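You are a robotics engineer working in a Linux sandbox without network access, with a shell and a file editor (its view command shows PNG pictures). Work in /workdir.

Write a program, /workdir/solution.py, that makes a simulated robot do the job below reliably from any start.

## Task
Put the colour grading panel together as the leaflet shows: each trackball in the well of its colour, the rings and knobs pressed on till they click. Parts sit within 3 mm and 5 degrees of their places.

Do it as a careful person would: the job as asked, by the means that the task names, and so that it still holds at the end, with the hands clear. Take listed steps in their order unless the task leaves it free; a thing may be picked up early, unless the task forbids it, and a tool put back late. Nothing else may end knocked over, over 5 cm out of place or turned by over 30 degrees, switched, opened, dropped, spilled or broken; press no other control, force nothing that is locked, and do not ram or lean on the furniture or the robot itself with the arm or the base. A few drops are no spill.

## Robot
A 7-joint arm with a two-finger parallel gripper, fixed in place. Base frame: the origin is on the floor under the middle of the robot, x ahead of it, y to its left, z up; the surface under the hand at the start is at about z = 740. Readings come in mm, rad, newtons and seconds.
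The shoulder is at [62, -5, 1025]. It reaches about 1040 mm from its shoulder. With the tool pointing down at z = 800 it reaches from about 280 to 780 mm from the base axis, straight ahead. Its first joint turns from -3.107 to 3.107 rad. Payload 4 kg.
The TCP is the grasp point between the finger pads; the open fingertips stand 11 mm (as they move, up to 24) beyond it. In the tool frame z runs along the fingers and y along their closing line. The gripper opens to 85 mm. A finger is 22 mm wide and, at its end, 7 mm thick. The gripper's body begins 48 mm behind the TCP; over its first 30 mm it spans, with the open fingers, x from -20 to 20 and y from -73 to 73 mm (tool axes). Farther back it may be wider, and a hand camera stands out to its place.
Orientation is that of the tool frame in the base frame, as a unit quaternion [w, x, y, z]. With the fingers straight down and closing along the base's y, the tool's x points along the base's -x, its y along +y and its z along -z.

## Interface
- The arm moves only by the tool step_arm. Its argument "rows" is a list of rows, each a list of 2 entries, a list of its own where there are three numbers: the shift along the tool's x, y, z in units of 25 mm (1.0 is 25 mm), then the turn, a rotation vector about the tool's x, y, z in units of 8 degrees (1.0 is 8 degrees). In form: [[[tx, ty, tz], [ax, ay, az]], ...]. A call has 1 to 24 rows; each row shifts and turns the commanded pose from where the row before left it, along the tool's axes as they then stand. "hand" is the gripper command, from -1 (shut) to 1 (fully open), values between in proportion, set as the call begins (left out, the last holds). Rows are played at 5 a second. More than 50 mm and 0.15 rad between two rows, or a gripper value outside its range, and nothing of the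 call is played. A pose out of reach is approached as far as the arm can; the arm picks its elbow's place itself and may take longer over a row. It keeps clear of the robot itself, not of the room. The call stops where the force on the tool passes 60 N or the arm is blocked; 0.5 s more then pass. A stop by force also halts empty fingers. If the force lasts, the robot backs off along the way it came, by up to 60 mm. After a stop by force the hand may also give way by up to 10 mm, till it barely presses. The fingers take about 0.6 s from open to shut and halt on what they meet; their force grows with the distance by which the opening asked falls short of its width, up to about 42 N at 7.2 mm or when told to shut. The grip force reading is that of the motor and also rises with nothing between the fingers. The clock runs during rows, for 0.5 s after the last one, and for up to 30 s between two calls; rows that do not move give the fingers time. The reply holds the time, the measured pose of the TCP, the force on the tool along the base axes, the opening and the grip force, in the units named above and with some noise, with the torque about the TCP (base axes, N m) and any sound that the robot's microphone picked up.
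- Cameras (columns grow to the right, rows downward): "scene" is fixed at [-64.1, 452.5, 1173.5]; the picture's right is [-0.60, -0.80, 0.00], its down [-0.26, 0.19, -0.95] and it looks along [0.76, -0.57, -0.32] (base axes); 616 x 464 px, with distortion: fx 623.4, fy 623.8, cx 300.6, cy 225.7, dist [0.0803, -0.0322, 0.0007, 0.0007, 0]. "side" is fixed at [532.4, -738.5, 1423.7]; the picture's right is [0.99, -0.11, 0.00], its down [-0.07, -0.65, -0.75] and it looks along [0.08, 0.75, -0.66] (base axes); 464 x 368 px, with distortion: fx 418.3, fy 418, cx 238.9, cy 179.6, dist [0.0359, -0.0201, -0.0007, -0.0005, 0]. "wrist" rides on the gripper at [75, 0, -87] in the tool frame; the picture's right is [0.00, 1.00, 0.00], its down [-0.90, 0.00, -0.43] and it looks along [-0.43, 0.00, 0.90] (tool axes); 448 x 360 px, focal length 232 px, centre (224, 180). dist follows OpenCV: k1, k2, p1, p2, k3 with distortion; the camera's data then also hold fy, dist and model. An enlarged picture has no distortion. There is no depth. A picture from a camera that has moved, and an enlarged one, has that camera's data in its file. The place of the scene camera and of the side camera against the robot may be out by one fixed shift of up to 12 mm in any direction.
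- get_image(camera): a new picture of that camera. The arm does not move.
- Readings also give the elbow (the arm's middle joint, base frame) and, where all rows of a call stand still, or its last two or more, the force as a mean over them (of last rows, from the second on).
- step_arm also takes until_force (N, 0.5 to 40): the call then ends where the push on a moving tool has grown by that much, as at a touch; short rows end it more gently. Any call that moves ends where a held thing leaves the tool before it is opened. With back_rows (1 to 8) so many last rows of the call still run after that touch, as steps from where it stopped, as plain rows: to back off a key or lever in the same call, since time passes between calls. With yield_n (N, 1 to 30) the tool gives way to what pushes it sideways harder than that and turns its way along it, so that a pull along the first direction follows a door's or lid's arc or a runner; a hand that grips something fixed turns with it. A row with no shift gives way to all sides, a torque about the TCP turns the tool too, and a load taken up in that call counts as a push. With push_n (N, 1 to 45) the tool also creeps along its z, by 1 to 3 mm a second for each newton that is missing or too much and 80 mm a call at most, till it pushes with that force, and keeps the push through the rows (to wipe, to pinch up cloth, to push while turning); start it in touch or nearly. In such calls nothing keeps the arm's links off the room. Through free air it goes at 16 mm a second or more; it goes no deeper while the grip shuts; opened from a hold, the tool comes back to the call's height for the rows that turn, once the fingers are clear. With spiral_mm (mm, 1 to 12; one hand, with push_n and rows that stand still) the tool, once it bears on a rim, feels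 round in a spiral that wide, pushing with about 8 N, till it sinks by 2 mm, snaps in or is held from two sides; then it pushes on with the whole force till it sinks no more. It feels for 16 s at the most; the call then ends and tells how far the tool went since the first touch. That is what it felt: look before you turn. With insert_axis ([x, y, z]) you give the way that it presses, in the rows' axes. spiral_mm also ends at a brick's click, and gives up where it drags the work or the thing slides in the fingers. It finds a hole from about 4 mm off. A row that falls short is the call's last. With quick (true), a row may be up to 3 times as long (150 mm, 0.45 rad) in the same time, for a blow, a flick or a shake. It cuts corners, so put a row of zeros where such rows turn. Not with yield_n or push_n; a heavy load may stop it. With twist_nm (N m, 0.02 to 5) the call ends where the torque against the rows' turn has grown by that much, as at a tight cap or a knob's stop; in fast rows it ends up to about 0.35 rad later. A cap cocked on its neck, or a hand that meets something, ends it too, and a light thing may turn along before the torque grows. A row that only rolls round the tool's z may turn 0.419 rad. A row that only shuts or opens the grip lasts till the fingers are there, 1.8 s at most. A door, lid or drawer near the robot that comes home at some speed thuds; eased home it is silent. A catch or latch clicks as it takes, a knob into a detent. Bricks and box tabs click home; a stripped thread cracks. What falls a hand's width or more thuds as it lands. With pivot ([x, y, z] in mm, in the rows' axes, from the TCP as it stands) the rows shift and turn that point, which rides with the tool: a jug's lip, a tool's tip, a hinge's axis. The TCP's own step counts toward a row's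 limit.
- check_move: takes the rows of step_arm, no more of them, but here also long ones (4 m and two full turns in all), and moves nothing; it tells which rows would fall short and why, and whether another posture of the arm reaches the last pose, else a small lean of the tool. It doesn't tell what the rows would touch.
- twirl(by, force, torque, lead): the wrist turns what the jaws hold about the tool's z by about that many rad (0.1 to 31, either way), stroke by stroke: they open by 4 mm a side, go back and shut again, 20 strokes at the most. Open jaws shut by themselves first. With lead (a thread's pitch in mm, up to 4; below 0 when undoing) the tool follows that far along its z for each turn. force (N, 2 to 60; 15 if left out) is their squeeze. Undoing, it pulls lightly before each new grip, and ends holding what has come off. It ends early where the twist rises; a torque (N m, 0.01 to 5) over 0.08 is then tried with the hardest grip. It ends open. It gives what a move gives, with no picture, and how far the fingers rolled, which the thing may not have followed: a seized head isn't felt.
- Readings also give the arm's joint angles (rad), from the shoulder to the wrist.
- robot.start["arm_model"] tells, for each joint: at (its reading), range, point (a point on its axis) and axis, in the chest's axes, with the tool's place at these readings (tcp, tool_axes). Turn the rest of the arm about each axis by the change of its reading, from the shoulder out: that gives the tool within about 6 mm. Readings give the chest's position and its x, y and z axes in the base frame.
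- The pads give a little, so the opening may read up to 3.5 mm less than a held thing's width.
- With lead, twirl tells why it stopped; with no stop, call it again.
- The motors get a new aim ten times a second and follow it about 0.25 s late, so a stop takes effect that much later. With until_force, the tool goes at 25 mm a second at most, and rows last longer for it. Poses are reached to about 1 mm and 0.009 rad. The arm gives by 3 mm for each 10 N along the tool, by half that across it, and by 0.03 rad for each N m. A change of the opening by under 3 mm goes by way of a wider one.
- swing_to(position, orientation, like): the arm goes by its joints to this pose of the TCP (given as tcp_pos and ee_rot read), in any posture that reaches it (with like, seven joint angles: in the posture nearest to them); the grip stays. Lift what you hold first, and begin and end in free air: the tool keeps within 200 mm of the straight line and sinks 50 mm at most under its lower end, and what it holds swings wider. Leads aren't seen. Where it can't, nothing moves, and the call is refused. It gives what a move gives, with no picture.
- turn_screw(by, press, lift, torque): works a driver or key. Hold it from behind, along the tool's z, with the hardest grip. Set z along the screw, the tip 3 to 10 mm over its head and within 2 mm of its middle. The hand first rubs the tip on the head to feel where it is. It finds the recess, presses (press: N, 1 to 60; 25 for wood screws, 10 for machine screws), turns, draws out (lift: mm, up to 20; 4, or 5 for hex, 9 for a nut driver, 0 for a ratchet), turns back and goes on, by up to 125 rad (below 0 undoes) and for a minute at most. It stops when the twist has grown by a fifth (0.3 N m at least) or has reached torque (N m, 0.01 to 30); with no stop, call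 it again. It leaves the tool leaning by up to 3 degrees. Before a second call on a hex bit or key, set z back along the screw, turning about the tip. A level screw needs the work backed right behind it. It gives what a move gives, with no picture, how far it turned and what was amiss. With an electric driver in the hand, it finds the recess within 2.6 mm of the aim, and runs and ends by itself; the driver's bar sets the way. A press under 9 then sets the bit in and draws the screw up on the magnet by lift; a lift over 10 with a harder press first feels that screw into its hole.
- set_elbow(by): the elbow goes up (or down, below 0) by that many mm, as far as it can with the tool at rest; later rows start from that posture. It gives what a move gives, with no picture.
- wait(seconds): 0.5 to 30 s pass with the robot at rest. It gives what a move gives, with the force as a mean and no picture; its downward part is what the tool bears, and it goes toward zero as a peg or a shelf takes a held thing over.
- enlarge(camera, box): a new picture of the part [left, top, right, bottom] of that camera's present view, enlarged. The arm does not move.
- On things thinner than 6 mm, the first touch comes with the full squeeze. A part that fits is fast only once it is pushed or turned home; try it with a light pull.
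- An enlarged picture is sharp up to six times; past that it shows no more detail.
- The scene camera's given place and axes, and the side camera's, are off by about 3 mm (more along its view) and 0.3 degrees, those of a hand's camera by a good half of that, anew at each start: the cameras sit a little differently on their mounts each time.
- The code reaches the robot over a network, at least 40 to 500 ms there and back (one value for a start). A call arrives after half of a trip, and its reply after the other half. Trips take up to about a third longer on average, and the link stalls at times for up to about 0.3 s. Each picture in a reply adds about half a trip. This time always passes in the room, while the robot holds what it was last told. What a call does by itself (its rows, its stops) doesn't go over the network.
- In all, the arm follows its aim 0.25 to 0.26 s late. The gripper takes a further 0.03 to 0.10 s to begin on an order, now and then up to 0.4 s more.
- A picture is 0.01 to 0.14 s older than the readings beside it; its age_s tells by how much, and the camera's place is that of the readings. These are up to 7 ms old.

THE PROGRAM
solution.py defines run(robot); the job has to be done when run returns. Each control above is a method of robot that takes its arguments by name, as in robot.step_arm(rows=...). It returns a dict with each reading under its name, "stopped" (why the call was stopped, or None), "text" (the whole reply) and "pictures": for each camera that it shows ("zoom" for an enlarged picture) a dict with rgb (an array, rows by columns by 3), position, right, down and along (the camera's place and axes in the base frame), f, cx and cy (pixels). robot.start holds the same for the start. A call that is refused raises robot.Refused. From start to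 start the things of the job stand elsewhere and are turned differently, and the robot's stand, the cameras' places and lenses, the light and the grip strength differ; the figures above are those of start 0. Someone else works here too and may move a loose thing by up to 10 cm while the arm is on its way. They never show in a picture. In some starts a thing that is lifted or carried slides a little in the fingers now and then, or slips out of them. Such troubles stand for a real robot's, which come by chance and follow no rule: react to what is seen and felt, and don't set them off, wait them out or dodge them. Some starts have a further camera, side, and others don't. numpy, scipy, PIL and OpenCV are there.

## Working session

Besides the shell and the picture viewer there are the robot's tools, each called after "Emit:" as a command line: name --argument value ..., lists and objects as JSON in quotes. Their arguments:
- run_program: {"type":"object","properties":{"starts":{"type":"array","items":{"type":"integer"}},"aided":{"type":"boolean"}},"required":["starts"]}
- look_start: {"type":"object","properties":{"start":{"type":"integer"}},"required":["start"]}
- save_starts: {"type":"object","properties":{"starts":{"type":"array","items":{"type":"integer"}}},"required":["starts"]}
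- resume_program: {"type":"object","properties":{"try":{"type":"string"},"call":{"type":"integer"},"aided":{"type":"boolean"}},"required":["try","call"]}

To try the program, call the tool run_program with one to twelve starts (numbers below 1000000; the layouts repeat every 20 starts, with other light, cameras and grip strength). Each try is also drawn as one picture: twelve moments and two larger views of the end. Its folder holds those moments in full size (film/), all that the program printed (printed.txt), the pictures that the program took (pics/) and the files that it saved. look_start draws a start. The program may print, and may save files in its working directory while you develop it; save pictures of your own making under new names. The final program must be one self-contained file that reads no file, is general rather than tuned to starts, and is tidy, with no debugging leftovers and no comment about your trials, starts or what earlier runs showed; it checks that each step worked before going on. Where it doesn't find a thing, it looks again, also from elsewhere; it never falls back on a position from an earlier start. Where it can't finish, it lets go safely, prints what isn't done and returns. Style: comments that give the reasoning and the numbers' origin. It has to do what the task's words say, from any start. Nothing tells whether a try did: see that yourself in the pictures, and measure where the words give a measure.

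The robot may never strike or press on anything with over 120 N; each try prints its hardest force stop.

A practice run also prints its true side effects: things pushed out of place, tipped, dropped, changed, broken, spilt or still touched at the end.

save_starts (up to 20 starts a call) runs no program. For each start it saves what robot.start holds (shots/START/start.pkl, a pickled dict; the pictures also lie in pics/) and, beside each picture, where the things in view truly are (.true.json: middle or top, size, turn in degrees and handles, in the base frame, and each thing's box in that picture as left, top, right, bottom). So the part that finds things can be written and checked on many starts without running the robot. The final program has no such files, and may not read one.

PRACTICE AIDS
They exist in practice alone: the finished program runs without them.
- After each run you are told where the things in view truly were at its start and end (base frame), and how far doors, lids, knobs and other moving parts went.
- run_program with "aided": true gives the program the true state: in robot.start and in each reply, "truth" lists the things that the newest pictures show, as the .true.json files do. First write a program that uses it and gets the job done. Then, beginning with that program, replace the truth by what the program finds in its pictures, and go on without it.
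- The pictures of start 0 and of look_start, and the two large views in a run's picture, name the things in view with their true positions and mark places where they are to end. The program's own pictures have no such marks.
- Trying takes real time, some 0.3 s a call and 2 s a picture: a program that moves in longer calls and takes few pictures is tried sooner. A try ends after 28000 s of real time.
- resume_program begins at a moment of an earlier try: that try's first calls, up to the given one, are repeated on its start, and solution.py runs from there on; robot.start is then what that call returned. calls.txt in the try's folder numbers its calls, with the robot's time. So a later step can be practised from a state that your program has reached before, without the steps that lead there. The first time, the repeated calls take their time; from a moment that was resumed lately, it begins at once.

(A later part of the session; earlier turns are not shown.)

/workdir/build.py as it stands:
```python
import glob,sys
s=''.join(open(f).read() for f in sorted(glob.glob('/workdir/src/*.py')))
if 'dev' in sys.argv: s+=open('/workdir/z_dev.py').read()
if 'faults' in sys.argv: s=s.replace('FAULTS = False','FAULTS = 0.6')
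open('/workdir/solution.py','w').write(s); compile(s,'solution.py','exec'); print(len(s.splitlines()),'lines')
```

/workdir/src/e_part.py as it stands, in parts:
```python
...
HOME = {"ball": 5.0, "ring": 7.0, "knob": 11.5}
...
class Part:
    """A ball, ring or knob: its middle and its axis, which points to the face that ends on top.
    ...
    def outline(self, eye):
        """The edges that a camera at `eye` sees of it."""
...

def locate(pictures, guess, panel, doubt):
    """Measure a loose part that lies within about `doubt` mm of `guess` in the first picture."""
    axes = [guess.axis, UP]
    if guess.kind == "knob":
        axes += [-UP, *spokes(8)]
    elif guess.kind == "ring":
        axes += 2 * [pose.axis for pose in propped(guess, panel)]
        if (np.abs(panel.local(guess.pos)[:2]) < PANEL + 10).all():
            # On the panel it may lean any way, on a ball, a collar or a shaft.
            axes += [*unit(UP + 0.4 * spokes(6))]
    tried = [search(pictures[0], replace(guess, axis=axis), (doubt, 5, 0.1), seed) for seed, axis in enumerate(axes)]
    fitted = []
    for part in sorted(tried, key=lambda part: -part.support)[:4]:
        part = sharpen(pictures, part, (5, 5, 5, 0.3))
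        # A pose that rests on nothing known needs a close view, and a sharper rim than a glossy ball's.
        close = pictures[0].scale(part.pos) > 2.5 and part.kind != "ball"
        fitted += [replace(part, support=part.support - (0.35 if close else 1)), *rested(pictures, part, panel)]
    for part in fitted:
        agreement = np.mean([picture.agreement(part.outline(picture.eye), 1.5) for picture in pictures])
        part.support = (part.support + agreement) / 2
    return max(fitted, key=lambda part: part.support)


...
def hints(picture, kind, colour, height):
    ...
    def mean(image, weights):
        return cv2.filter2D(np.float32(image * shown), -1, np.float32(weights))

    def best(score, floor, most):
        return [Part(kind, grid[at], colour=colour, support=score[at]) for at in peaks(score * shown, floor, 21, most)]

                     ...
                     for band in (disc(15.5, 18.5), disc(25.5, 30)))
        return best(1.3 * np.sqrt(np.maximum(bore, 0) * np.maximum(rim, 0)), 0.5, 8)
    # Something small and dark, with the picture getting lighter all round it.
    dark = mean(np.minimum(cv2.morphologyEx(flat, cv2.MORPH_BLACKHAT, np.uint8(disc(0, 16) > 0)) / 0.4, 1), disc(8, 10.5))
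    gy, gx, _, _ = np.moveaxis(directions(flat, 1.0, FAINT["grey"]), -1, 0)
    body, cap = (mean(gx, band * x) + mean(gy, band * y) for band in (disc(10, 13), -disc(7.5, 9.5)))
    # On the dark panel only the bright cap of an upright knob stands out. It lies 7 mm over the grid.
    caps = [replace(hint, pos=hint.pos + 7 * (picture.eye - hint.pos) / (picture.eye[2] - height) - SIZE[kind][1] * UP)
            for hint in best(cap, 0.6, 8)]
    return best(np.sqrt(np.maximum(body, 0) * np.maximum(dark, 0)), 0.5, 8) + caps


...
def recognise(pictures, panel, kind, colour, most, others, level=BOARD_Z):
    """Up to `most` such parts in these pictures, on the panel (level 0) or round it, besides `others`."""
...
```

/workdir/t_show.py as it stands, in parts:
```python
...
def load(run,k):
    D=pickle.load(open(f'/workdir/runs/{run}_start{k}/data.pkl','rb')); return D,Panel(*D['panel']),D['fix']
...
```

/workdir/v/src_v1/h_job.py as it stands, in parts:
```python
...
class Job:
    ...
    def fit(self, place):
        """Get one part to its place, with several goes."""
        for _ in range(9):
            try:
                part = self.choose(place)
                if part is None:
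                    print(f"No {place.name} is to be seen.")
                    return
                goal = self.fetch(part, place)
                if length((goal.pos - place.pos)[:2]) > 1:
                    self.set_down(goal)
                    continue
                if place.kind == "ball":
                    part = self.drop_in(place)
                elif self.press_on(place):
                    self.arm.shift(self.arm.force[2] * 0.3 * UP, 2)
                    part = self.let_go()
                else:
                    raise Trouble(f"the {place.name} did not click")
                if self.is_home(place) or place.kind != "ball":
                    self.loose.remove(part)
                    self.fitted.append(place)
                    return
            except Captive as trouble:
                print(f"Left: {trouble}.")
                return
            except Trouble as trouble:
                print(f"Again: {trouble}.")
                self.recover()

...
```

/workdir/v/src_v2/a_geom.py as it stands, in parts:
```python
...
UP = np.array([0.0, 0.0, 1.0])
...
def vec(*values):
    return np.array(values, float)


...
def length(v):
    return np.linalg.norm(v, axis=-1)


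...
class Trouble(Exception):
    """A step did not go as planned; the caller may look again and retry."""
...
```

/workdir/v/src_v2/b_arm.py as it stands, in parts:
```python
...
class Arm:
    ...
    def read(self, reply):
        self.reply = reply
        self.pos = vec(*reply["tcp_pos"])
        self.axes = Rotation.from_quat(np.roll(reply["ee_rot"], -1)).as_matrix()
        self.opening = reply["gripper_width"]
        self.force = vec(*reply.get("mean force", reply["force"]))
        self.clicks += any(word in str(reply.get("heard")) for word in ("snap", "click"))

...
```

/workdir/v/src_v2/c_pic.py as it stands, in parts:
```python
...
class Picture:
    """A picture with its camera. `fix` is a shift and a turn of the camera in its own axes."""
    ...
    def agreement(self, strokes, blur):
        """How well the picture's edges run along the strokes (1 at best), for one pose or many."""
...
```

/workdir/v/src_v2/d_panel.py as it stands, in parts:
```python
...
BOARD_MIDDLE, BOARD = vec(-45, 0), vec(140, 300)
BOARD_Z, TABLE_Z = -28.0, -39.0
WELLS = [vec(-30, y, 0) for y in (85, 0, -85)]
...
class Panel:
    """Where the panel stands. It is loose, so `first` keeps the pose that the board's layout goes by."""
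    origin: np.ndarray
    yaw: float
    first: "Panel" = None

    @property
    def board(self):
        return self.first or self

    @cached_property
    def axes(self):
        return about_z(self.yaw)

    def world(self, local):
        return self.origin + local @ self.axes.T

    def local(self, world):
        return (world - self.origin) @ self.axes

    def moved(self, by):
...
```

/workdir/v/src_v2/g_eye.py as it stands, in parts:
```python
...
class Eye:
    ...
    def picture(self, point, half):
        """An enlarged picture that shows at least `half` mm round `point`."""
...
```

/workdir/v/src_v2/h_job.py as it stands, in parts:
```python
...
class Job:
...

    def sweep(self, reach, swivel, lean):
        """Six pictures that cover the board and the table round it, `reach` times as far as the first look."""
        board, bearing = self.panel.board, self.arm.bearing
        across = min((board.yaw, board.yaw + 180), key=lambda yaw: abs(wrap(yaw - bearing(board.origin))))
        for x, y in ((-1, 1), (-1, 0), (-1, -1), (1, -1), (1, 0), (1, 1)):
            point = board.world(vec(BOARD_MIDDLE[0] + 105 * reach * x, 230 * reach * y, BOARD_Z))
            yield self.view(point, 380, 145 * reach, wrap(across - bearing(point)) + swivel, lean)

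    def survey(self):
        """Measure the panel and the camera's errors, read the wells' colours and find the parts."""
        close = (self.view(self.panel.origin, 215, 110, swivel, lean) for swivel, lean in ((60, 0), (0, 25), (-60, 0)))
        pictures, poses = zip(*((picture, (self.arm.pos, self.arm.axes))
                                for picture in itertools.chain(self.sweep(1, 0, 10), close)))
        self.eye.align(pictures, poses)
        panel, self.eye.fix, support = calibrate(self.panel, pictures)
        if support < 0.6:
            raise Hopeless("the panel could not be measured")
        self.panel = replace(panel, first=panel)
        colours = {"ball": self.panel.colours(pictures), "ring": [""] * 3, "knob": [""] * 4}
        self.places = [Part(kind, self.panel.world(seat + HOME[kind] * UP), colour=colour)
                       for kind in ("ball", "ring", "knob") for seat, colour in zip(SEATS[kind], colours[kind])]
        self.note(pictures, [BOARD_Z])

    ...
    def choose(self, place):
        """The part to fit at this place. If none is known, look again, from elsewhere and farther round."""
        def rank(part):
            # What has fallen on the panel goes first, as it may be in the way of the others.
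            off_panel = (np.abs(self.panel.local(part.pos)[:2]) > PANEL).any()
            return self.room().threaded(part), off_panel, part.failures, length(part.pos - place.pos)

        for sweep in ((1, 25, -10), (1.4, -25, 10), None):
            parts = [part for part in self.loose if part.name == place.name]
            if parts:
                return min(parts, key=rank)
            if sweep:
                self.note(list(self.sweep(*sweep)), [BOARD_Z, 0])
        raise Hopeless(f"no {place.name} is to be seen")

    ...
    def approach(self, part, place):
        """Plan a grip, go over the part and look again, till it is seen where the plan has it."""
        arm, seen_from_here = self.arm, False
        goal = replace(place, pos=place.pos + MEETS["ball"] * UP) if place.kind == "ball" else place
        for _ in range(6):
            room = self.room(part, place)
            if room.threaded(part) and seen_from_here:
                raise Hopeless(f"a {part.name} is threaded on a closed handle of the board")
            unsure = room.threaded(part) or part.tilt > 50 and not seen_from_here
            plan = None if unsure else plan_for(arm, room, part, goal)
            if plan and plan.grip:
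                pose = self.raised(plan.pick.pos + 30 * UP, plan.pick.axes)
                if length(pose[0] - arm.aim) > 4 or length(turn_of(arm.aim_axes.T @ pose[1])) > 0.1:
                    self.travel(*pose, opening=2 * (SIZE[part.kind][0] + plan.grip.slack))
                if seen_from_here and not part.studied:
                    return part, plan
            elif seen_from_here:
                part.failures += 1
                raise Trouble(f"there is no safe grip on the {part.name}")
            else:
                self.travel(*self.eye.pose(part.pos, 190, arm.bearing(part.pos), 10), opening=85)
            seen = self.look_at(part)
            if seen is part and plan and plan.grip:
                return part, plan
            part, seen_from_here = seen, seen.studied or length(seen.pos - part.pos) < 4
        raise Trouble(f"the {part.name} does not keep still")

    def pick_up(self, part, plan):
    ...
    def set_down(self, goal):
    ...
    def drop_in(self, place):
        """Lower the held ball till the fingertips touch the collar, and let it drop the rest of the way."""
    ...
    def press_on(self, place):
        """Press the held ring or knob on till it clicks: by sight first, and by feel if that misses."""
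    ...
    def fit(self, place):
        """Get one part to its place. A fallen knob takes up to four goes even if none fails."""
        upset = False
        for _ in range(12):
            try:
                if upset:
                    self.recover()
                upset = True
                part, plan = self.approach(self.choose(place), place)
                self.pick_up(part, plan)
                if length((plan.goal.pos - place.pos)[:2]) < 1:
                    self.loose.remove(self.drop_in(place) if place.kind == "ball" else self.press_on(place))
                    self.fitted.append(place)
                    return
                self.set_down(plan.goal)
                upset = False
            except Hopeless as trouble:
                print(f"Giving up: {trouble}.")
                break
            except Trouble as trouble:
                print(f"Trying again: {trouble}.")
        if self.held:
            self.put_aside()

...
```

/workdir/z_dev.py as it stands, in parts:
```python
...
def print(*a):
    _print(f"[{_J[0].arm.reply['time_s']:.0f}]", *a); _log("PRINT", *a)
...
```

```bash
cd /workdir && cat t_find.py t_close.py && python - <<'EOF'
p='src/e_part.py'; s=open(p).read()
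s=s.replace("for hint in best(cap, 0.6, 8)]","for hint in best(cap, 0.9, 8)]")
old='''        agreement = np.mean([picture.agreement(part.outline(picture.eye), 1.5) for picture in pictures])
        part.support = (part.support + agreement) / 2
'''
new='''        part.support = (part.support + np.mean([likeness(picture, part) for picture in pictures])) / 2
'''
assert old in s; s=s.replace(old,new)
old='''def locate(pictures, guess, panel, doubt):'''
new='''def likeness(picture, part):
    """How well a picture agrees with the part. An upright knob's cap is enough, as its body may be lost in the dark."""
    strokes = part.outline(picture.eye)
    cap = picture.agreement(strokes[:1], 1.5) - 0.15 if part.kind == "knob" and part.tilt < 10 else -1
    return max(picture.agreement(strokes, 1.5), cap)


def locate(pictures, guess, panel, doubt):'''
s=s.replace(old,new); open(p,'w').write(s)
EOF
cat > t_k.py <<'EOF'
from t_show import *
cases=[('015',22,[[56],[57],[80],[81],[76,77,78,79,80,81]]),('015',32,[[58],[59],[68],[69],[70]])]
for run,k,groups in cases:
    D,P,fix=load(run,k); P=replace(P,first=P)
    for ids in groups:
        pics=[Picture(D['pics'][i]['pic'],fix) for i in ids]
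        others=[Part(kind,P.world(s+HOME[kind]*UP)) for kind in ('ball','ring') for s in WELLS]
        for level in (BOARD_Z,0):
            t=time.time(); F=recognise(pics,P,'knob','',4,others,level)
            print(k,ids,level,[(P.local(p.pos).round().tolist(),int(p.tilt),round(float(p.support),2)) for p in F],round(time.time()-t,1))
EOF
OMP_NUM_THREADS=1 python t_k.py
```

```text
from dev import *
from multiprocessing import Pool
cv2.setNumThreads(1)
def go(k):
    ims=[]
    D=data(k); panel,fix=cal(k); off=panel.origin-D['board']-[45,0,28]
    T=[t for t in D['shots'][9:]]
    pics=[Picture(s['pic'],fix) for s in D['shots'][:6]]
    line=f'{k}: '; known=[]; t0=time.time()
    for kind,col,n in [('ball',c,1) for c in COLOURS]+[('ring','',3),('knob','',4)]:
        F=recognise(pics,panel,kind,col,n,known); known+=F[:n]
        tr=[vec(*t['centre'])+off for s in D['shots'][:6] for t in s['truth'] if (col+' trackball'==t['name'] if kind=='ball' else kind in t['name'])]
        good=[];bad=[]
        for h in F:
            d=min(np.linalg.norm((h.pos-c)) for c in tr)
            if d<13: good.append(f'{h.support:.2f}'+(f'({d:.0f})' if d>2.5 else ''))
            else: bad.append(f'{h.support:.2f}')
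            if (d>=13 and h.support>0.5) or 2.5<d<13:
                p=max(pics,key=lambda p:-np.linalg.norm(p.project(h.pos)-p.size/2))
                u=np.clip(p.project(h.pos),0,p.size-1).astype(int)*2; im=np.pad(draw(p,h.outline(p.eye),up=2),((80,80),(80,80),(0,0))); ims.append((im[u[1]:u[1]+160,u[0]:u[0]+160].copy(),f'{k}{kind[0]}{h.support:.2f} d{d:.0f}'))
        line+=f"{col[:1]}{kind[0].upper()} "+' '.join(good)+(' MISS' if len(good)<n else '')+' | '+' '.join(bad[:2])+' ;; '
    print(line,round(time.time()-t0),flush=True); return ims
ims=sum(Pool(2).map(go,KS,1),[])
if ims: mont([i for i,_ in ims[:50]],10,'v/a.png',[l for _,l in ims])
from dev import *
ims=[];lab=[];E={}
rng=np.random.default_rng(1)
for k in KS:
    D=data(k); panel,fix=cal(k); off=panel.origin-D['board']-[45,0,28]
    for s in D['shots'][9:]:
        kind='ring' if 'ring' in s['tag'] else 'knob' if 'knob' in s['tag'] else 'ball'
        if kind not in sys.argv[1]: continue
        T=[t for t in s['truth'] if t['name']==s['tag']]; t=min(T,key=lambda t:np.linalg.norm(t['centre']-s['P']))
        c=vec(*t['centre'])+off
        if np.linalg.norm(t['centre']-s['P'])>10: continue
        pic=Picture(s['pic'],fix); t0=time.time()
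        g=Part(kind,c+rng.normal(0,1.5,3),colour=s['tag'].split()[0] if kind=='ball' else '')
        p=locate([pic],g,panel,2.5); dt=time.time()-t0
        e=p.pos-c; E.setdefault(kind,[]).append(np.r_[e,p.tilt-t['tilt'],p.support,dt])
        if np.abs(e).max()>1.2 or (kind!='ball' and abs(p.tilt-t['tilt'])>2.5) or p.support<0.4:
            print(k,kind,e,round(p.tilt,1),t['tilt'],round(p.support,2)); ims.append(draw(pic,p.outline(pic.eye))); lab.append(f'{k}')
for k,e in E.items(): e=np.array(e); print(k,len(e),np.median(e,0),e.std(0))
if ims: mont(ims[:12],4,'v/a.png',lab)
22 [56] -28.0 [([-139.0, 134.0, -20.0], 0, 0.88)] 2.5
22 [56] 0 [([51.0, 119.0, 9.0], 0, 0.89)] 8.7
22 [57] -28.0 [([-139.0, 134.0, -20.0], 0, 0.84)] 10.7
22 [57] 0 [([52.0, 119.0, 9.0], 0, 0.84)] 1.8
22 [80] -28.0 [([62.0, 132.0, 8.0], 0, 0.9)] 3.8
22 [80] 0 [([44.0, 35.0, 20.0], 0, 0.92), ([62.0, 132.0, 8.0], 0, 0.9), ([44.0, 103.0, 20.0], 0, 0.9), ([41.0, -35.0, 9.0], 0, 0.84)] 9.2
22 [81] -28.0 [] 5.7
22 [81] 0 [([42.0, 108.0, 20.0], 0, 0.88), ([62.0, 132.0, 9.0], 0, 0.83)] 10.6
22 [76, 77, 78, 79, 80, 81] -28.0 [([62.0, 132.0, 9.0], 0, 0.87)] 29.0
22 [76, 77, 78, 79, 80, 81] 0 [([44.0, 35.0, 20.0], 0, 0.92), ([42.0, 105.0, 12.0], 0, 0.84), ([41.0, -35.0, 9.0], 0, 0.84), ([62.0, 132.0, 9.0], 0, 0.84)] 12.1
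32 [58] -28.0 [([30.0, 205.0, -19.0], 0, 0.76)] 6.5
32 [58] 0 [] 2.7
32 [59] -28.0 [([-164.0, 264.0, -20.0], 0, 0.87), ([30.0, 205.0, -19.0], 0, 0.74)] 9.9
32 [59] 0 [] 3.0
32 [68] -28.0 [] 0.4
32 [68] 0 [([42.0, 35.0, 12.0], 0, 0.93), ([42.0, 105.0, 11.0], 0, 0.93), ([6.0, 17.0, 9.0], 0, 0.92)] 12.7
32 [69] -28.0 [] 7.5
32 [69] 0 [([42.0, 34.0, 20.0], 0, 0.92), ([42.0, 106.0, 12.0], 0, 0.92), ([6.0, 18.0, 9.0], 0, 0.84)] 13.9
32 [70] -28.0 [] 0.5
32 [70] 0 [([42.0, 105.0, 12.0], 0, 0.93), ([41.0, 34.0, 20.0], 0, 0.93), ([6.0, 17.0, 9.0], 0, 0.92)] 15.0
```

```bash
cd /workdir && export OMP_NUM_THREADS=1 && (time python t_find.py) 2>&1 | cut -c1-200 && python t_close.py knob
```

```text
1: rB 0.76 |  ;; gB 0.78 |  ;; bB 0.80 |  ;; R 0.87 0.86 0.83 |  ;; K 0.99 0.99 0.99 0.98 |  ;;  13
0: rB 0.81 |  ;; gB 0.74 |  ;; bB 0.72 |  ;; R 0.83 0.83 0.77 |  ;; K 0.98 0.97 0.96 0.92 |  ;;  14
3: rB 0.70 |  ;; gB 0.68 |  ;; bB 0.69(3) |  ;; R 0.82 0.80 0.67 |  ;; K 0.99 0.97 0.95 0.92 |  ;;  15
2: rB 0.67 |  ;; gB 0.74 |  ;; bB 0.67 |  ;; R 0.83 0.83(4) 0.79 |  ;; K 0.98 0.98 0.97 0.96 |  ;;  17
6: rB 0.77(4) |  ;; gB 0.81 |  ;; bB 0.78 |  ;; R 0.87 0.86 0.81 |  ;; K 0.99 0.99 0.98 0.98 |  ;;  12
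5: rB 0.69 |  ;; gB 0.51 |  ;; bB 0.79 |  ;; R 0.82 0.75 0.72 |  ;; K 0.97 0.97 0.94 0.92 |  ;;  13
7: rB 0.69 |  ;; gB 0.71 |  ;; bB 0.72 |  ;; R 0.88 0.81 0.77 |  ;; K 0.98 0.97 0.97 0.96 |  ;;  14
8: rB 0.77 |  ;; gB 0.68 |  ;; bB 0.70 |  ;; R 0.87 0.86 0.77 |  ;; K 0.98 0.97 0.96 0.92 |  ;;  16
10: rB 0.72 |  ;; gB 0.69 |  ;; bB 0.72 |  ;; R 0.84 0.82 0.81 |  ;; K 0.95 0.94 0.94 0.93 |  ;;  16
12: rB 0.78 |  ;; gB 0.65 |  ;; bB 0.80 |  ;; R 0.86 0.86 0.83 |  ;; K 0.98 0.98 0.96 0.89 |  ;;  15
13: rB 0.69 |  ;; gB 0.75 |  ;; bB 0.46(5) |  ;; R 0.90 0.86 0.85 |  ;; K 1.00 0.99 0.97 0.94 |  ;;  15
14: rB 0.70 |  ;; gB 0.68 |  ;; bB 0.69 |  ;; R 0.85 0.78 0.73 |  ;; K 0.86 0.85 0.83 0.82 |  ;;  15
15: rB 0.69 |  ;; gB 0.65 |  ;; bB 0.65 |  ;; R 0.86 0.77 0.75 |  ;; K 0.88 0.85 0.83 0.83 |  ;;  15
16: rB 0.77 |  ;; gB 0.72 |  ;; bB 0.77 |  ;; R 0.80(6) 0.79 0.74 |  ;; K 0.97 0.97 0.96 0.95 |  ;;  14
18: rB 0.75 |  ;; gB 0.83 |  ;; bB 0.78 |  ;; R 0.88 0.85 0.84(3) |  ;; K 0.99 0.98 0.98 0.97 |  ;;  14
17: rB 0.73 |  ;; gB 0.70 |  ;; bB 0.77 |  ;; R 0.81 0.79(3) 0.76 |  ;; K 0.99 0.98 0.93 0.92 |  ;;  15

real	1m56.742s
user	3m45.146s
sys	0m5.852s
3 knob [0.58 1.3  0.2 ] 90.0 90 0.74
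knob 64 [-0.03  0.02 -0.5   0.    0.99  1.64] [0.24 0.27 0.22 0.17 0.06 0.3 ]
```

```bash
cd /workdir && grep -n -B42 -A14 "fingers missed" runs/015_start27/log.txt | cut -c1-230
```

```text
391-===== fit knob[ 42.  105.   11.5] t0 h0 s0.00
392-plan 1.4 held[-6.   0.  20.9] lean20.0 roll0.0 s0.00 slack 7 slide [0. 0. 0.] pick [109.4 151.1  -8.8] goal knob[ 42.  105.   11.5] t0 h0 s0.00 2.8s
393-  #226 t464 step_ 8 {'hand': -0.19} [107.2 149.9  57.5] y-0 l20 F[ 0.5 -0.7 -1.1] w34.4  
394-look_at knob[110.9 151.1 -30.5] t0 h-143 s0.94
395-  #227 pic 60
396- -> knob[111.1 151.  -30.5] t0 h32 s0.93
397-plan 1.4 held[-6.   0.  20.9] lean20.0 roll0.0 s0.00 slack 7 slide [0. 0. 0.] pick [109.6 151.   -8.8] goal knob[ 42.  105.   11.5] t0 h0 s0.00 2.1s
398-  #228 t469 step_ 2 {'hand': -0.19} [109.9 148.9  33.8] y0 l20 F[-0.7  0.   0.6] w34.4  
399-  #229 t471 step_ 3 {'until_force': 6} [109.  152.5  22.1] y0 l20 F[-0.7 -0.3  0.5] w34.4  
400-  #230 t472 step_ 3 {'until_force': 6} [111.3 151.9   6.1] y0 l20 F[ 1.1 -0.8  0.3] w34.4  
401-  #231 t474 step_ 4 {'until_force': 6} [109.8 151.6  -8.7] y0 l20 F[-0.5  0.3  0. ] w34.4  
402-  #232 t475 step_ 2 {'hand': -1.0} [109.7 151.5  -9. ] y0 l20 F[-0.5  0.1 -0.1] w20.6  
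403-  #233 t476 step_ 2 {'until_force': 12} [109.9 151.7  -1.8] y0 l20 F[ 0.3 -1.  -0.7] w20.6  
404-press_on
405-FAULT knob at [110.  151.8  33. ]
406-  #236 t480 step_ 10  [109.  152.1  65.1] y0 l20 F[-0.2 -0.2 -0.1] w0.0  the held thing left the tool
407-search_near
408-  #237 t482 step_ 5 {'hand': 1.0} [ 60.7 152.4 199.3] y3 l10 F[-0.9 -0.9  0.1] w85.1  
409-  #238 pic 61
410-loose ring[-169.7 -296.2  -23.4] t19 h-119 s0.83; knob[-106.9  272.9  -19.5] t0 h-140 s0.98; knob[-124.1 -167.7  -19.5] t0 h98 s0.98; knob[-111.    62.1  -19.5] t0 h-42 s0.98; blue ball[-29.4  84.9   5. ] t0 h0 s0.95; knob[113
411-PRINT Trying again: the knob slipped out.
412-recover
413-  #239 t486 step_ 2  [ 60.6 152.5 199. ] y3 l10 F[-1.3  0.6  0. ] w85.1  
414-  #240 t488 step_ 6 {'hand': 1.0} [-52.1   9.9 232.9] y-11 l10 F[-0.1 -0.7  0.2] w85.1  
415-  #241 pic 62
416-track [-0.   0.1 -0. ] 0.00 s1.00
417-plan 1.5 held[-6.   0.  20.9] lean20.0 roll0.0 s0.00 slack 7 slide [0. 0. 0.] pick [111.5 159.6  -8.8] goal knob[ 42.  105.   11.5] t0 h0 s0.00 2.8s
418-  #242 t493 step_ 8 {'hand': -0.19} [112.1 162.5  56.6] y-0 l20 F[ 0.4 -0.2 -0.2] w34.4  
419-look_at knob[113.  159.6 -30.5] t0 h-177 s0.99
420-  #243 pic 63
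421- -> knob[113.1 159.6 -30.5] t0 h56 s0.91
422-plan 1.5 held[-6.   0.  20.9] lean20.0 roll0.0 s0.00 slack 7 slide [0. 0. 0.] pick [111.5 159.6  -8.8] goal knob[ 42.  105.   11.5] t0 h0 s0.00 2.6s
423-  #244 t499 step_ 2 {'hand': -0.19} [111.3 159.2  29.9] y0 l20 F[ 0.3 -0.8  0.5] w34.4  
424-  #245 t500 step_ 2 {'until_force': 6} [111.3 157.9  23.3] y0 l20 F[ 0.3 -0.1 -0.5] w34.4  
425-  #246 t502 step_ 4 {'until_force': 6} [111.8 158.9   8.2] y0 l20 F[-0.8  0.6  0.4] w34.4  
426-  #247 t503 step_ 4 {'until_force': 6} [111.5 159.5  -9.2] y0 l20 F[-0.4  0.5  0.5] w34.4  
427-  #248 t505 step_ 2 {'hand': -1.0} [111.6 159.6  -8.3] y0 l20 F[-0.7  0.2  0.2] w0.0  
428-  #249 t506 step_ 2 {'hand': -0.19} [111.6 159.7  -8.3] y0 l20 F[-0.7 -0.7  0. ] w35.1  
429-search_near
430-  #250 t509 step_ 9 {'hand': 1.0} [ 60.6 153.8 201.3] y4 l10 F[ 0.3 -0.5 -0.3] w85.1  
431-  #251 pic 64
432-loose ring[-169.7 -296.4  -23.4] t19 h-119 s0.83; knob[-106.8  272.8  -19.5] t0 h-140 s0.98; knob[-124.1 -167.9  -19.5] t0 h98 s0.98; knob[-110.9   61.9  -19.5] t0 h-42 s0.98; blue ball[-29.3  84.7   5. ] t0 h0 s0.95; knob[171
433:PRINT Trying again: the fingers missed the knob.
434-recover
435-  #252 t513 step_ 2  [ 60.7 153.9 200.7] y4 l10 F[0.1 0.2 0.1] w85.1  
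436-  #253 t515 step_ 6 {'hand': 1.0} [-49.1   8.6 229.6] y-11 l10 F[0.5 0.4 0.1] w85.1  
437-  #254 pic 65
438-track [ 0.2  0.3 -0. ] 0.01 s1.00
439-plan 4.4 held[-6.   0.  20.9] lean20.0 roll0.0 s0.00 slack 7 slide [0. 0. 0.] pick [170.   87.7  -8.8] goal knob[ 42.  105.   11.5] t0 h0 s0.00 3.1s
440-  #255 t521 step_ 9 {'hand': -0.19} [167.6  88.4  58.8] y-0 l20 F[-0.1 -0.4 -0.5] w34.5  
441-look_at knob[171.5  87.7 -30.5] t0 h154 s1.00
442-  #256 pic 66
443- -> knob[171.4  87.6 -30.5] t0 h29 s0.93
444-plan 4.4 held[-6.   0.  20.9] lean20.0 roll0.0 s0.00 slack 7 slide [0. 0. 0.] pick [169.9  87.6  -8.8] goal knob[ 42.  105.   11.5] t0 h0 s0.00 3.4s
445-  #257 t528 step_ 2 {'hand': -0.19} [170.2  87.5  34.3] y-0 l20 F[-0.1  0.5  0.5] w34.5  
446-  #258 t530 step_ 3 {'until_force': 6} [169.4  88.3  21.6] y-0 l20 F[ 0.8 -0.4 -0.3] w34.5  
447-  #259 t531 step_ 3 {'until_force': 6} [170.   86.9   6.7] y-0 l20 F[-0.1 -0.1 -0.6] w34.5  
```

```bash
cd /workdir && python - <<'EOF'
p='src/h_job.py'; s=open(p).read()
def rep(old,new):
    global s
    assert s.count(old)==1,(s.count(old),old); s=s.replace(old,new)
rep('''    def sweep(self, reach, swivel, lean):
        """Six pictures that cover the board and the table round it, `reach` times as far as the first look."""
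''','''    def sweep(self, middle, reach, swivel, lean):
        """Six pictures round `middle`. With a `reach` of 1 they cover the board and a hand's width beyond it."""
''')
rep('''            point = board.world(vec(BOARD_MIDDLE[0] + 105 * reach * x, 230 * reach * y, BOARD_Z))
''','''            point = middle + board.axes @ vec(105 * x, 230 * y, 0) * reach
''')
rep("itertools.chain(self.sweep(1, 0, 10), close)","itertools.chain(self.sweep(self.panel.board_middle, 1, 0, 10), close)")
rep('''        for sweep in ((1, 25, -10), (1.4, -25, 10), None):
''','''        board = self.panel.board_middle
        for sweep in ((board, 1, 25, -10), (self.panel.origin, 0.4, 0, 25), (board, 1.4, -25, 10), None):
''')
rep('''                part.failures += 1
                raise Trouble(f"there is no safe grip on the {part.name}")
''','''                part.failures += 1
                raise (Trouble if part.failures < 4 else Hopeless)(f"there is no safe grip on the {part.name}")
''')
rep('''                part, plan = self.approach(self.choose(place), place)
                self.pick_up(part, plan)
                if length((plan.goal.pos - place.pos)[:2]) < 1:
                    self.loose.remove(self.drop_in(place) if place.kind == "ball" else self.press_on(place))
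                    self.fitted.append(place)
                    return
                self.set_down(plan.goal)
                upset = False
''','''                part = self.choose(place)
                # A ball that slipped out over its own well is home already.
                if place.kind != "ball" or length(part.pos - place.pos) > 3:
                    part, plan = self.approach(part, place)
                    self.pick_up(part, plan)
                    if length((plan.goal.pos - place.pos)[:2]) > 1:
                        self.set_down(plan.goal)
                        upset = False
                        continue
                    part = self.drop_in(place) if place.kind == "ball" else self.press_on(place)
                self.loose.remove(part)
                self.fitted.append(place)
                return
''')
open(p,'w').write(s)
p='src/d_panel.py'; s=open(p).read()
rep('''    @cached_property
    def axes(self):
''','''    @property
    def board_middle(self):
        return self.board.world(vec(*BOARD_MIDDLE, BOARD_Z))

    @cached_property
    def axes(self):
''')
open(p,'w').write(s)
EOF
python build.py dev faults
```

```text
1535 lines
```

Emit:
run_program --starts '[22,32,23,25,30,35]'

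```text
start 22: the program ran to its end; ended at 630 s after 384 calls; force stops 0; side effects: none; picture: runs/016_start22/film.png
truly, at the start (base frame, mm): blue trackball middle [223.0, 529.0, 758.0], turned 6.0 degrees; green trackball middle [291.0, 627.0, 769.0], turned 134.0 degrees; red trackball middle [568.0, 433.0, 758.0], turned -102.0 degrees; trackball ring middle [287.0, 210.0, 758.0], turned 148.0 degrees; trackball ring middle [496.0, 82.0, 758.0], turned -100.0 degrees; trackball ring middle [267.0, 77.0, 755.0], turned -106.0 degrees; panel knob middle [360.0, 636.0, 760.0], turned -174.0 degrees; panel knob middle [523.0, 549.0, 760.0], turned -32.0 degrees; panel knob middle [311.0, 288.0, 760.0], turned -87.0 degrees; panel knob middle [296.0, 514.0, 760.0], turned -43.0 degrees; grading panel middle [435.0, 380.0, 771.0], turned -90.0 degrees; red t-shirt middle [594.0, -189.0, 774.0]
truly, at the end (base frame, mm): blue trackball middle [405.0, 465.0, 784.0], turned 48.0 degrees; green trackball middle [405.0, 380.0, 784.0], turned 144.0 degrees; red trackball middle [405.0, 295.0, 784.0], turned 1.0 degrees; trackball ring middle [405.0, 465.0, 786.0], turned 158.0 degrees; trackball ring middle [405.0, 380.0, 786.0], turned -58.0 degrees; trackball ring middle [405.0, 295.0, 786.0], turned -87.0 degrees; panel knob middle [477.0, 345.0, 790.0], turned 90.0 degrees; panel knob middle [477.0, 485.0, 790.0], turned -25.0 degrees; panel knob middle [477.0, 415.0, 790.0], turned -98.0 degrees; panel knob middle [477.0, 275.0, 790.0], turned 138.0 degrees; grading panel middle [435.0, 380.0, 771.0], turned -90.0 degrees; panel parts board middle [390.0, 380.0, 761.0], turned -90.0 degrees; grading panel leaflet middle [724.0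, 442.0, 873.0], turned -95.0 degrees
[112] Trying again: the green ball slipped out.
[161] Trying again: the red ball slipped out.
[207] Trying again: the ring slipped out.
[289] Trying again: the knob slipped out.
[350] Trying again: the knob slipped out.
[460] Trying again: the knob slipped out.
[520] Trying again: the knob is no longer where it was.
[592] Trying again: the knob slipped out.
[627] The panel is together.

start 32: the program ran to its end; ended at 517 s after 329 calls; force stops 0; side effects: none; picture: runs/016_start32/film.png
truly, at the start (base frame, mm): blue trackball middle [529.0, -9.0, 758.0], turned -77.0 degrees; green trackball middle [558.0, -222.0, 769.0], turned 152.0 degrees; red trackball middle [711.0, 146.0, 769.0], turned 180.0 degrees; trackball ring middle [585.0, -416.0, 758.0], turned -75.0 degrees; trackball ring middle [770.0, -416.0, 758.0], turned 1.0 degrees; trackball ring middle [847.0, -328.0, 754.0], turned 159.0 degrees; panel knob middle [615.0, -265.0, 760.0], turned 40.0 degrees; panel knob middle [587.0, -158.0, 760.0], turned -67.0 degrees; panel knob middle [571.0, 143.0, 760.0], turned -80.0 degrees; panel knob middle [766.0, 83.0, 760.0], turned 141.0 degrees
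truly, at the end (base frame, mm): blue trackball middle [705.0, -35.0, 784.0], turned -78.0 degrees; green trackball middle [704.0, -120.0, 784.0], turned 160.0 degrees; red trackball middle [705.0, -205.0, 784.0], turned 66.0 degrees; trackball ring middle [705.0, -120.0, 786.0], turned -45.0 degrees; trackball ring middle [705.0, -35.0, 786.0], turned 35.0 degrees; trackball ring middle [705.0, -205.0, 786.0], turned -141.0 degrees; panel knob middle [777.0, -155.0, 790.0], turned 63.0 degrees; panel knob middle [777.0, -85.0, 790.0], turned -66.0 degrees; panel knob middle [777.0, -225.0, 790.0], turned -121.0 degrees; panel knob middle [777.0, -15.0, 790.0], turned 131.0 degrees; grading panel middle [735.0, -120.0, 771.0], turned -90.0 degrees; panel parts board middle [690.0, -120.0, 761.0], turned -90.0 degrees; grading panel leaflet middle [985.0, -48.0, 873.0], turned -83.0 degrees
[103] Trying again: the green ball slipped out.
[155] Trying again: the red ball slipped out.
[207] Trying again: the ring slipped out.
[284] Trying again: the ring slipped out.
[305] Trying again: the ring slipped out.
[391] Trying again: the knob slipped out.
[446] Trying again: the knob slipped out.
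[514] The panel is together.

start 23: the program ran to its end; ended at 651 s after 360 calls; force stops 0; side effects: none; picture: runs/016_start23/film.png
truly, at the start (base frame, mm): blue trackball middle [431.0, 170.0, 769.0], turned 107.0 degrees; green trackball middle [369.0, -16.0, 758.0], turned -118.0 degrees; red trackball middle [463.0, 23.0, 769.0], turned 10.0 degrees; trackball ring middle [667.0, -336.0, 758.0], turned -3.0 degrees; trackball ring middle [410.0, -241.0, 758.0], turned 88.0 degrees; trackball ring middle [541.0, -372.0, 757.0], turned -16.0 degrees; panel knob middle [698.0, -34.0, 749.0], turned -87.0 degrees; panel knob middle [429.0, -351.0, 760.0], turned -126.0 degrees; panel knob middle [549.0, 95.0, 760.0], turned -91.0 degrees; panel knob middle [598.0, -390.0, 750.0], turned -5.0 degrees; grading panel middle [585.0, -70.0, 771.0], turned -90.0 degrees; panel parts board middle [540.0, -70.0, 761.0], turned -90.0 degrees
truly, at the end (base frame, mm): blue trackball middle [555.0, 15.0, 784.0], turned 75.0 degrees; green trackball middle [555.0, -70.0, 784.0], turned -128.0 degrees; red trackball middle [555.0, -155.0, 784.0], turned 6.0 degrees; trackball ring middle [555.0, -70.0, 786.0], turned 55.0 degrees; trackball ring middle [555.0, 15.0, 786.0], turned 119.0 degrees; trackball ring middle [555.0, -155.0, 786.0], turned 54.0 degrees; panel knob middle [627.0, -35.0, 790.0], turned -103.0 degrees; panel knob middle [627.0, -105.0, 790.0], turned -96.0 degrees; panel knob middle [627.0, 35.0, 790.0], turned -160.0 degrees; panel knob middle [627.0, -175.0, 790.0], turned -8.0 degrees; grading panel middle [585.0, -70.0, 771.0], turned -90.0 degrees; panel parts board middle [540.0, -70.0, 761.0], turned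 -90.0 degrees; grading panel leaflet middle [887.0, -114.0, 873.0], turned -90.0 degrees
[120] Trying again: the green ball slipped out.
[241] Trying again: the ring slipped out.
[311] Trying again: the ring slipped out.
[402] Trying again: the knob slipped out.
[490] Trying again: the knob slipped out.
[602] Trying again: the knob slipped out.
[644] The panel is together.

start 25: the program ran to its end; ended at 585 s after 352 calls; force stops 0; side effects: none; picture: runs/016_start25/film.png
truly, at the start (base frame, mm): blue trackball middle [636.0, 166.0, 769.0], turned -103.0 degrees; green trackball middle [422.0, 87.0, 769.0], turned -18.0 degrees; red trackball middle [510.0, 197.0, 769.0], turned -116.0 degrees; trackball ring middle [384.0, -296.0, 754.0], turned 103.0 degrees; trackball ring middle [647.0, -283.0, 758.0], turned 52.0 degrees; trackball ring middle [534.0, -377.0, 756.0], turned -37.0 degrees; panel knob middle [410.0, 38.0, 760.0], turned 167.0 degrees; panel knob middle [375.0, -96.0, 749.0], turned 178.0 degrees; panel knob middle [449.0, -214.0, 760.0], turned 130.0 degrees; panel knob middle [602.0, -358.0, 760.0], turned -113.0 degrees
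truly, at the end (base frame, mm): blue trackball middle [555.0, 15.0, 784.0], turned -118.0 degrees; green trackball middle [555.0, -70.0, 784.0], turned -35.0 degrees; red trackball middle [555.0, -155.0, 784.0], turned -153.0 degrees; trackball ring middle [555.0, -70.0, 786.0], turned 116.0 degrees; trackball ring middle [555.0, 15.0, 786.0], turned 82.0 degrees; trackball ring middle [555.0, -155.0, 786.0], turned 34.0 degrees; panel knob middle [627.0, -175.0, 790.0], turned 85.0 degrees; panel knob middle [627.0, 35.0, 790.0], turned -162.0 degrees; panel knob middle [627.0, -35.0, 790.0], turned 146.0 degrees; panel knob middle [627.0, -105.0, 790.0], turned -104.0 degrees; grading panel middle [585.0, -70.0, 771.0], turned -90.0 degrees; panel parts board middle [540.0, -70.0, 761.0], turned -90.0 degrees; grading panel leaflet middle [888.0, -129.0, 873.0], turned -90.0 degrees
[87] Trying again: the blue ball slipped out.
[133] Trying again: the green ball slipped out.
[191] Trying again: the red ball slipped out.
[305] Trying again: the ring slipped out.
[359] Trying again: the knob slipped out.
[481] Trying again: the knob slipped out.
[581] The panel is together.

start 30: the program ran to its end; ended at 847 s after 428 calls; force stops 0; side effects: panel knob on the floor; picture: runs/016_start30/film.png
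truly, at the start (base frame, mm): blue trackball middle [712.0, -87.0, 758.0], turned -71.0 degrees; green trackball middle [667.0, 75.0, 769.0], turned -31.0 degrees; red trackball middle [402.0, -18.0, 769.0], turned 90.0 degrees; trackball ring middle [618.0, -424.0, 757.0], turned 141.0 degrees; trackball ring middle [380.0, -326.0, 753.0], turned 13.0 degrees; trackball ring middle [662.0, -328.0, 758.0], turned 173.0 degrees; panel knob middle [379.0, 52.0, 750.0], turned 89.0 degrees; panel knob middle [500.0, 56.0, 760.0], turned -118.0 degrees; panel knob middle [462.0, -273.0, 760.0], turned 80.0 degrees; panel knob middle [717.0, -34.0, 749.0], turned -33.0 degrees; panel parts board middle [540.0, -120.0, 761.0], turned -90.0 degrees; grading panel middle [585.0, -120.0, 771.0], turned -90.0 degrees
truly, at the end (base frame, mm): blue trackball middle [555.0, -35.0, 784.0], turned -93.0 degrees; green trackball middle [555.0, -119.0, 784.0], turned -100.0 degrees; red trackball middle [555.0, -205.0, 784.0], turned 78.0 degrees; trackball ring middle [555.0, -205.0, 786.0], turned 128.0 degrees; trackball ring middle [555.0, -120.0, 786.0], turned 32.0 degrees; trackball ring middle [555.0, -35.0, 786.0], turned -127.0 degrees; panel knob middle [-15.0, 388.0, 10.0], turned -133.0 degrees; panel knob middle [627.0, -85.0, 790.0], turned -131.0 degrees; panel knob middle [627.0, -155.0, 790.0], turned 99.0 degrees; panel knob middle [627.0, -15.0, 790.0], turned -58.0 degrees; grading panel middle [585.0, -120.0, 771.0], turned -90.0 degrees; panel parts board middle [540.0, -120.0, 761.0], turned -90.0 degrees; grading panel leaflet middle [866.0, -146.0, 873.0], turned -95.0 degrees
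[85] Trying again: the blue ball slipped out.
[153] Trying again: the red ball slipped out.
[192] Trying again: the ring slipped out.
[243] Trying again: the ring slipped out.
[327] Trying again: the knob slipped out.
[381] Trying again: the knob slipped out.
[486] Trying again: the knob slipped out.
[662] Trying again: the knob is no longer where it was.
[716] Trying again: the knob is no longer where it was.
[817] Giving up: no knob is to be seen.
[844] Not done: knob

start 35: the program ran to its end; ended at 787 s after 436 calls; force stops 0; side effects: panel ball red on the floor; panel knob on the floor; picture: runs/016_start35/film.png
truly, at the start (base frame, mm): blue trackball middle [512.0, -109.0, 769.0], turned -22.0 degrees; green trackball middle [420.0, -40.0, 758.0], turned -85.0 degrees; red trackball middle [567.0, 244.0, 769.0], turned -75.0 degrees; trackball ring middle [480.0, -301.0, 758.0], turned 83.0 degrees; trackball ring middle [497.0, -208.0, 758.0], turned -100.0 degrees; trackball ring middle [673.0, -327.0, 756.0], turned 128.0 degrees; panel knob middle [559.0, -222.0, 760.0], turned -47.0 degrees; panel knob middle [727.0, 221.0, 760.0], turned 23.0 degrees; panel knob middle [437.0, -128.0, 749.0], turned 80.0 degrees; panel knob middle [429.0, 64.0, 750.0], turned -93.0 degrees
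truly, at the end (base frame, mm): blue trackball middle [604.0, 65.0, 784.0], turned 3.0 degrees; green trackball middle [604.0, -20.0, 784.0], turned -76.0 degrees; red trackball middle [-536.0, 616.0, 18.0], turned 171.0 degrees; trackball ring middle [605.0, -20.0, 786.0], turned 123.0 degrees; trackball ring middle [605.0, 65.0, 786.0], turned -60.0 degrees; trackball ring middle [673.0, -327.0, 756.0], turned 128.0 degrees; panel knob middle [677.0, 15.0, 790.0], turned -33.0 degrees; panel knob middle [677.0, 85.0, 790.0], turned 40.0 degrees; panel knob middle [677.0, -55.0, 790.0], turned 79.0 degrees; panel knob middle [-287.0, 547.0, 10.0], turned -126.0 degrees; grading panel middle [635.0, -20.0, 771.0], turned -90.0 degrees; panel parts board middle [590.0, -20.0, 761.0], turned -90.0 degrees; grading panel leaflet middle [917.0, -88.0, 873.0], turned -87.0 degrees
[86] Trying again: the blue ball slipped out.
[168] Trying again: the red ball slipped out.
[246] Trying again: the red ball is no longer where it was.
[270] Trying again: the fingers missed the red ball.
[286] Trying again: the red ball is no longer where it was.
[302] Trying again: the red ball is no longer where it was.
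[318] Trying again: the red ball is no longer where it was.
[343] Trying again: the fingers missed the red ball.
[366] Trying again: the fingers missed the red ball.
[390] Trying again: the fingers missed the red ball.
[412] Trying again: the fingers missed the red ball.
[435] Trying again: the fingers missed the red ball.
[449] Trying again: the red ball is no longer where it was.
[526] Trying again: the knob slipped out.
[569] Trying again: the knob is no longer where it was.
[601] Trying again: the knob slipped out.
[755] Giving up: no knob is to be seen.
[784] Not done: red ball, ring, knob
```

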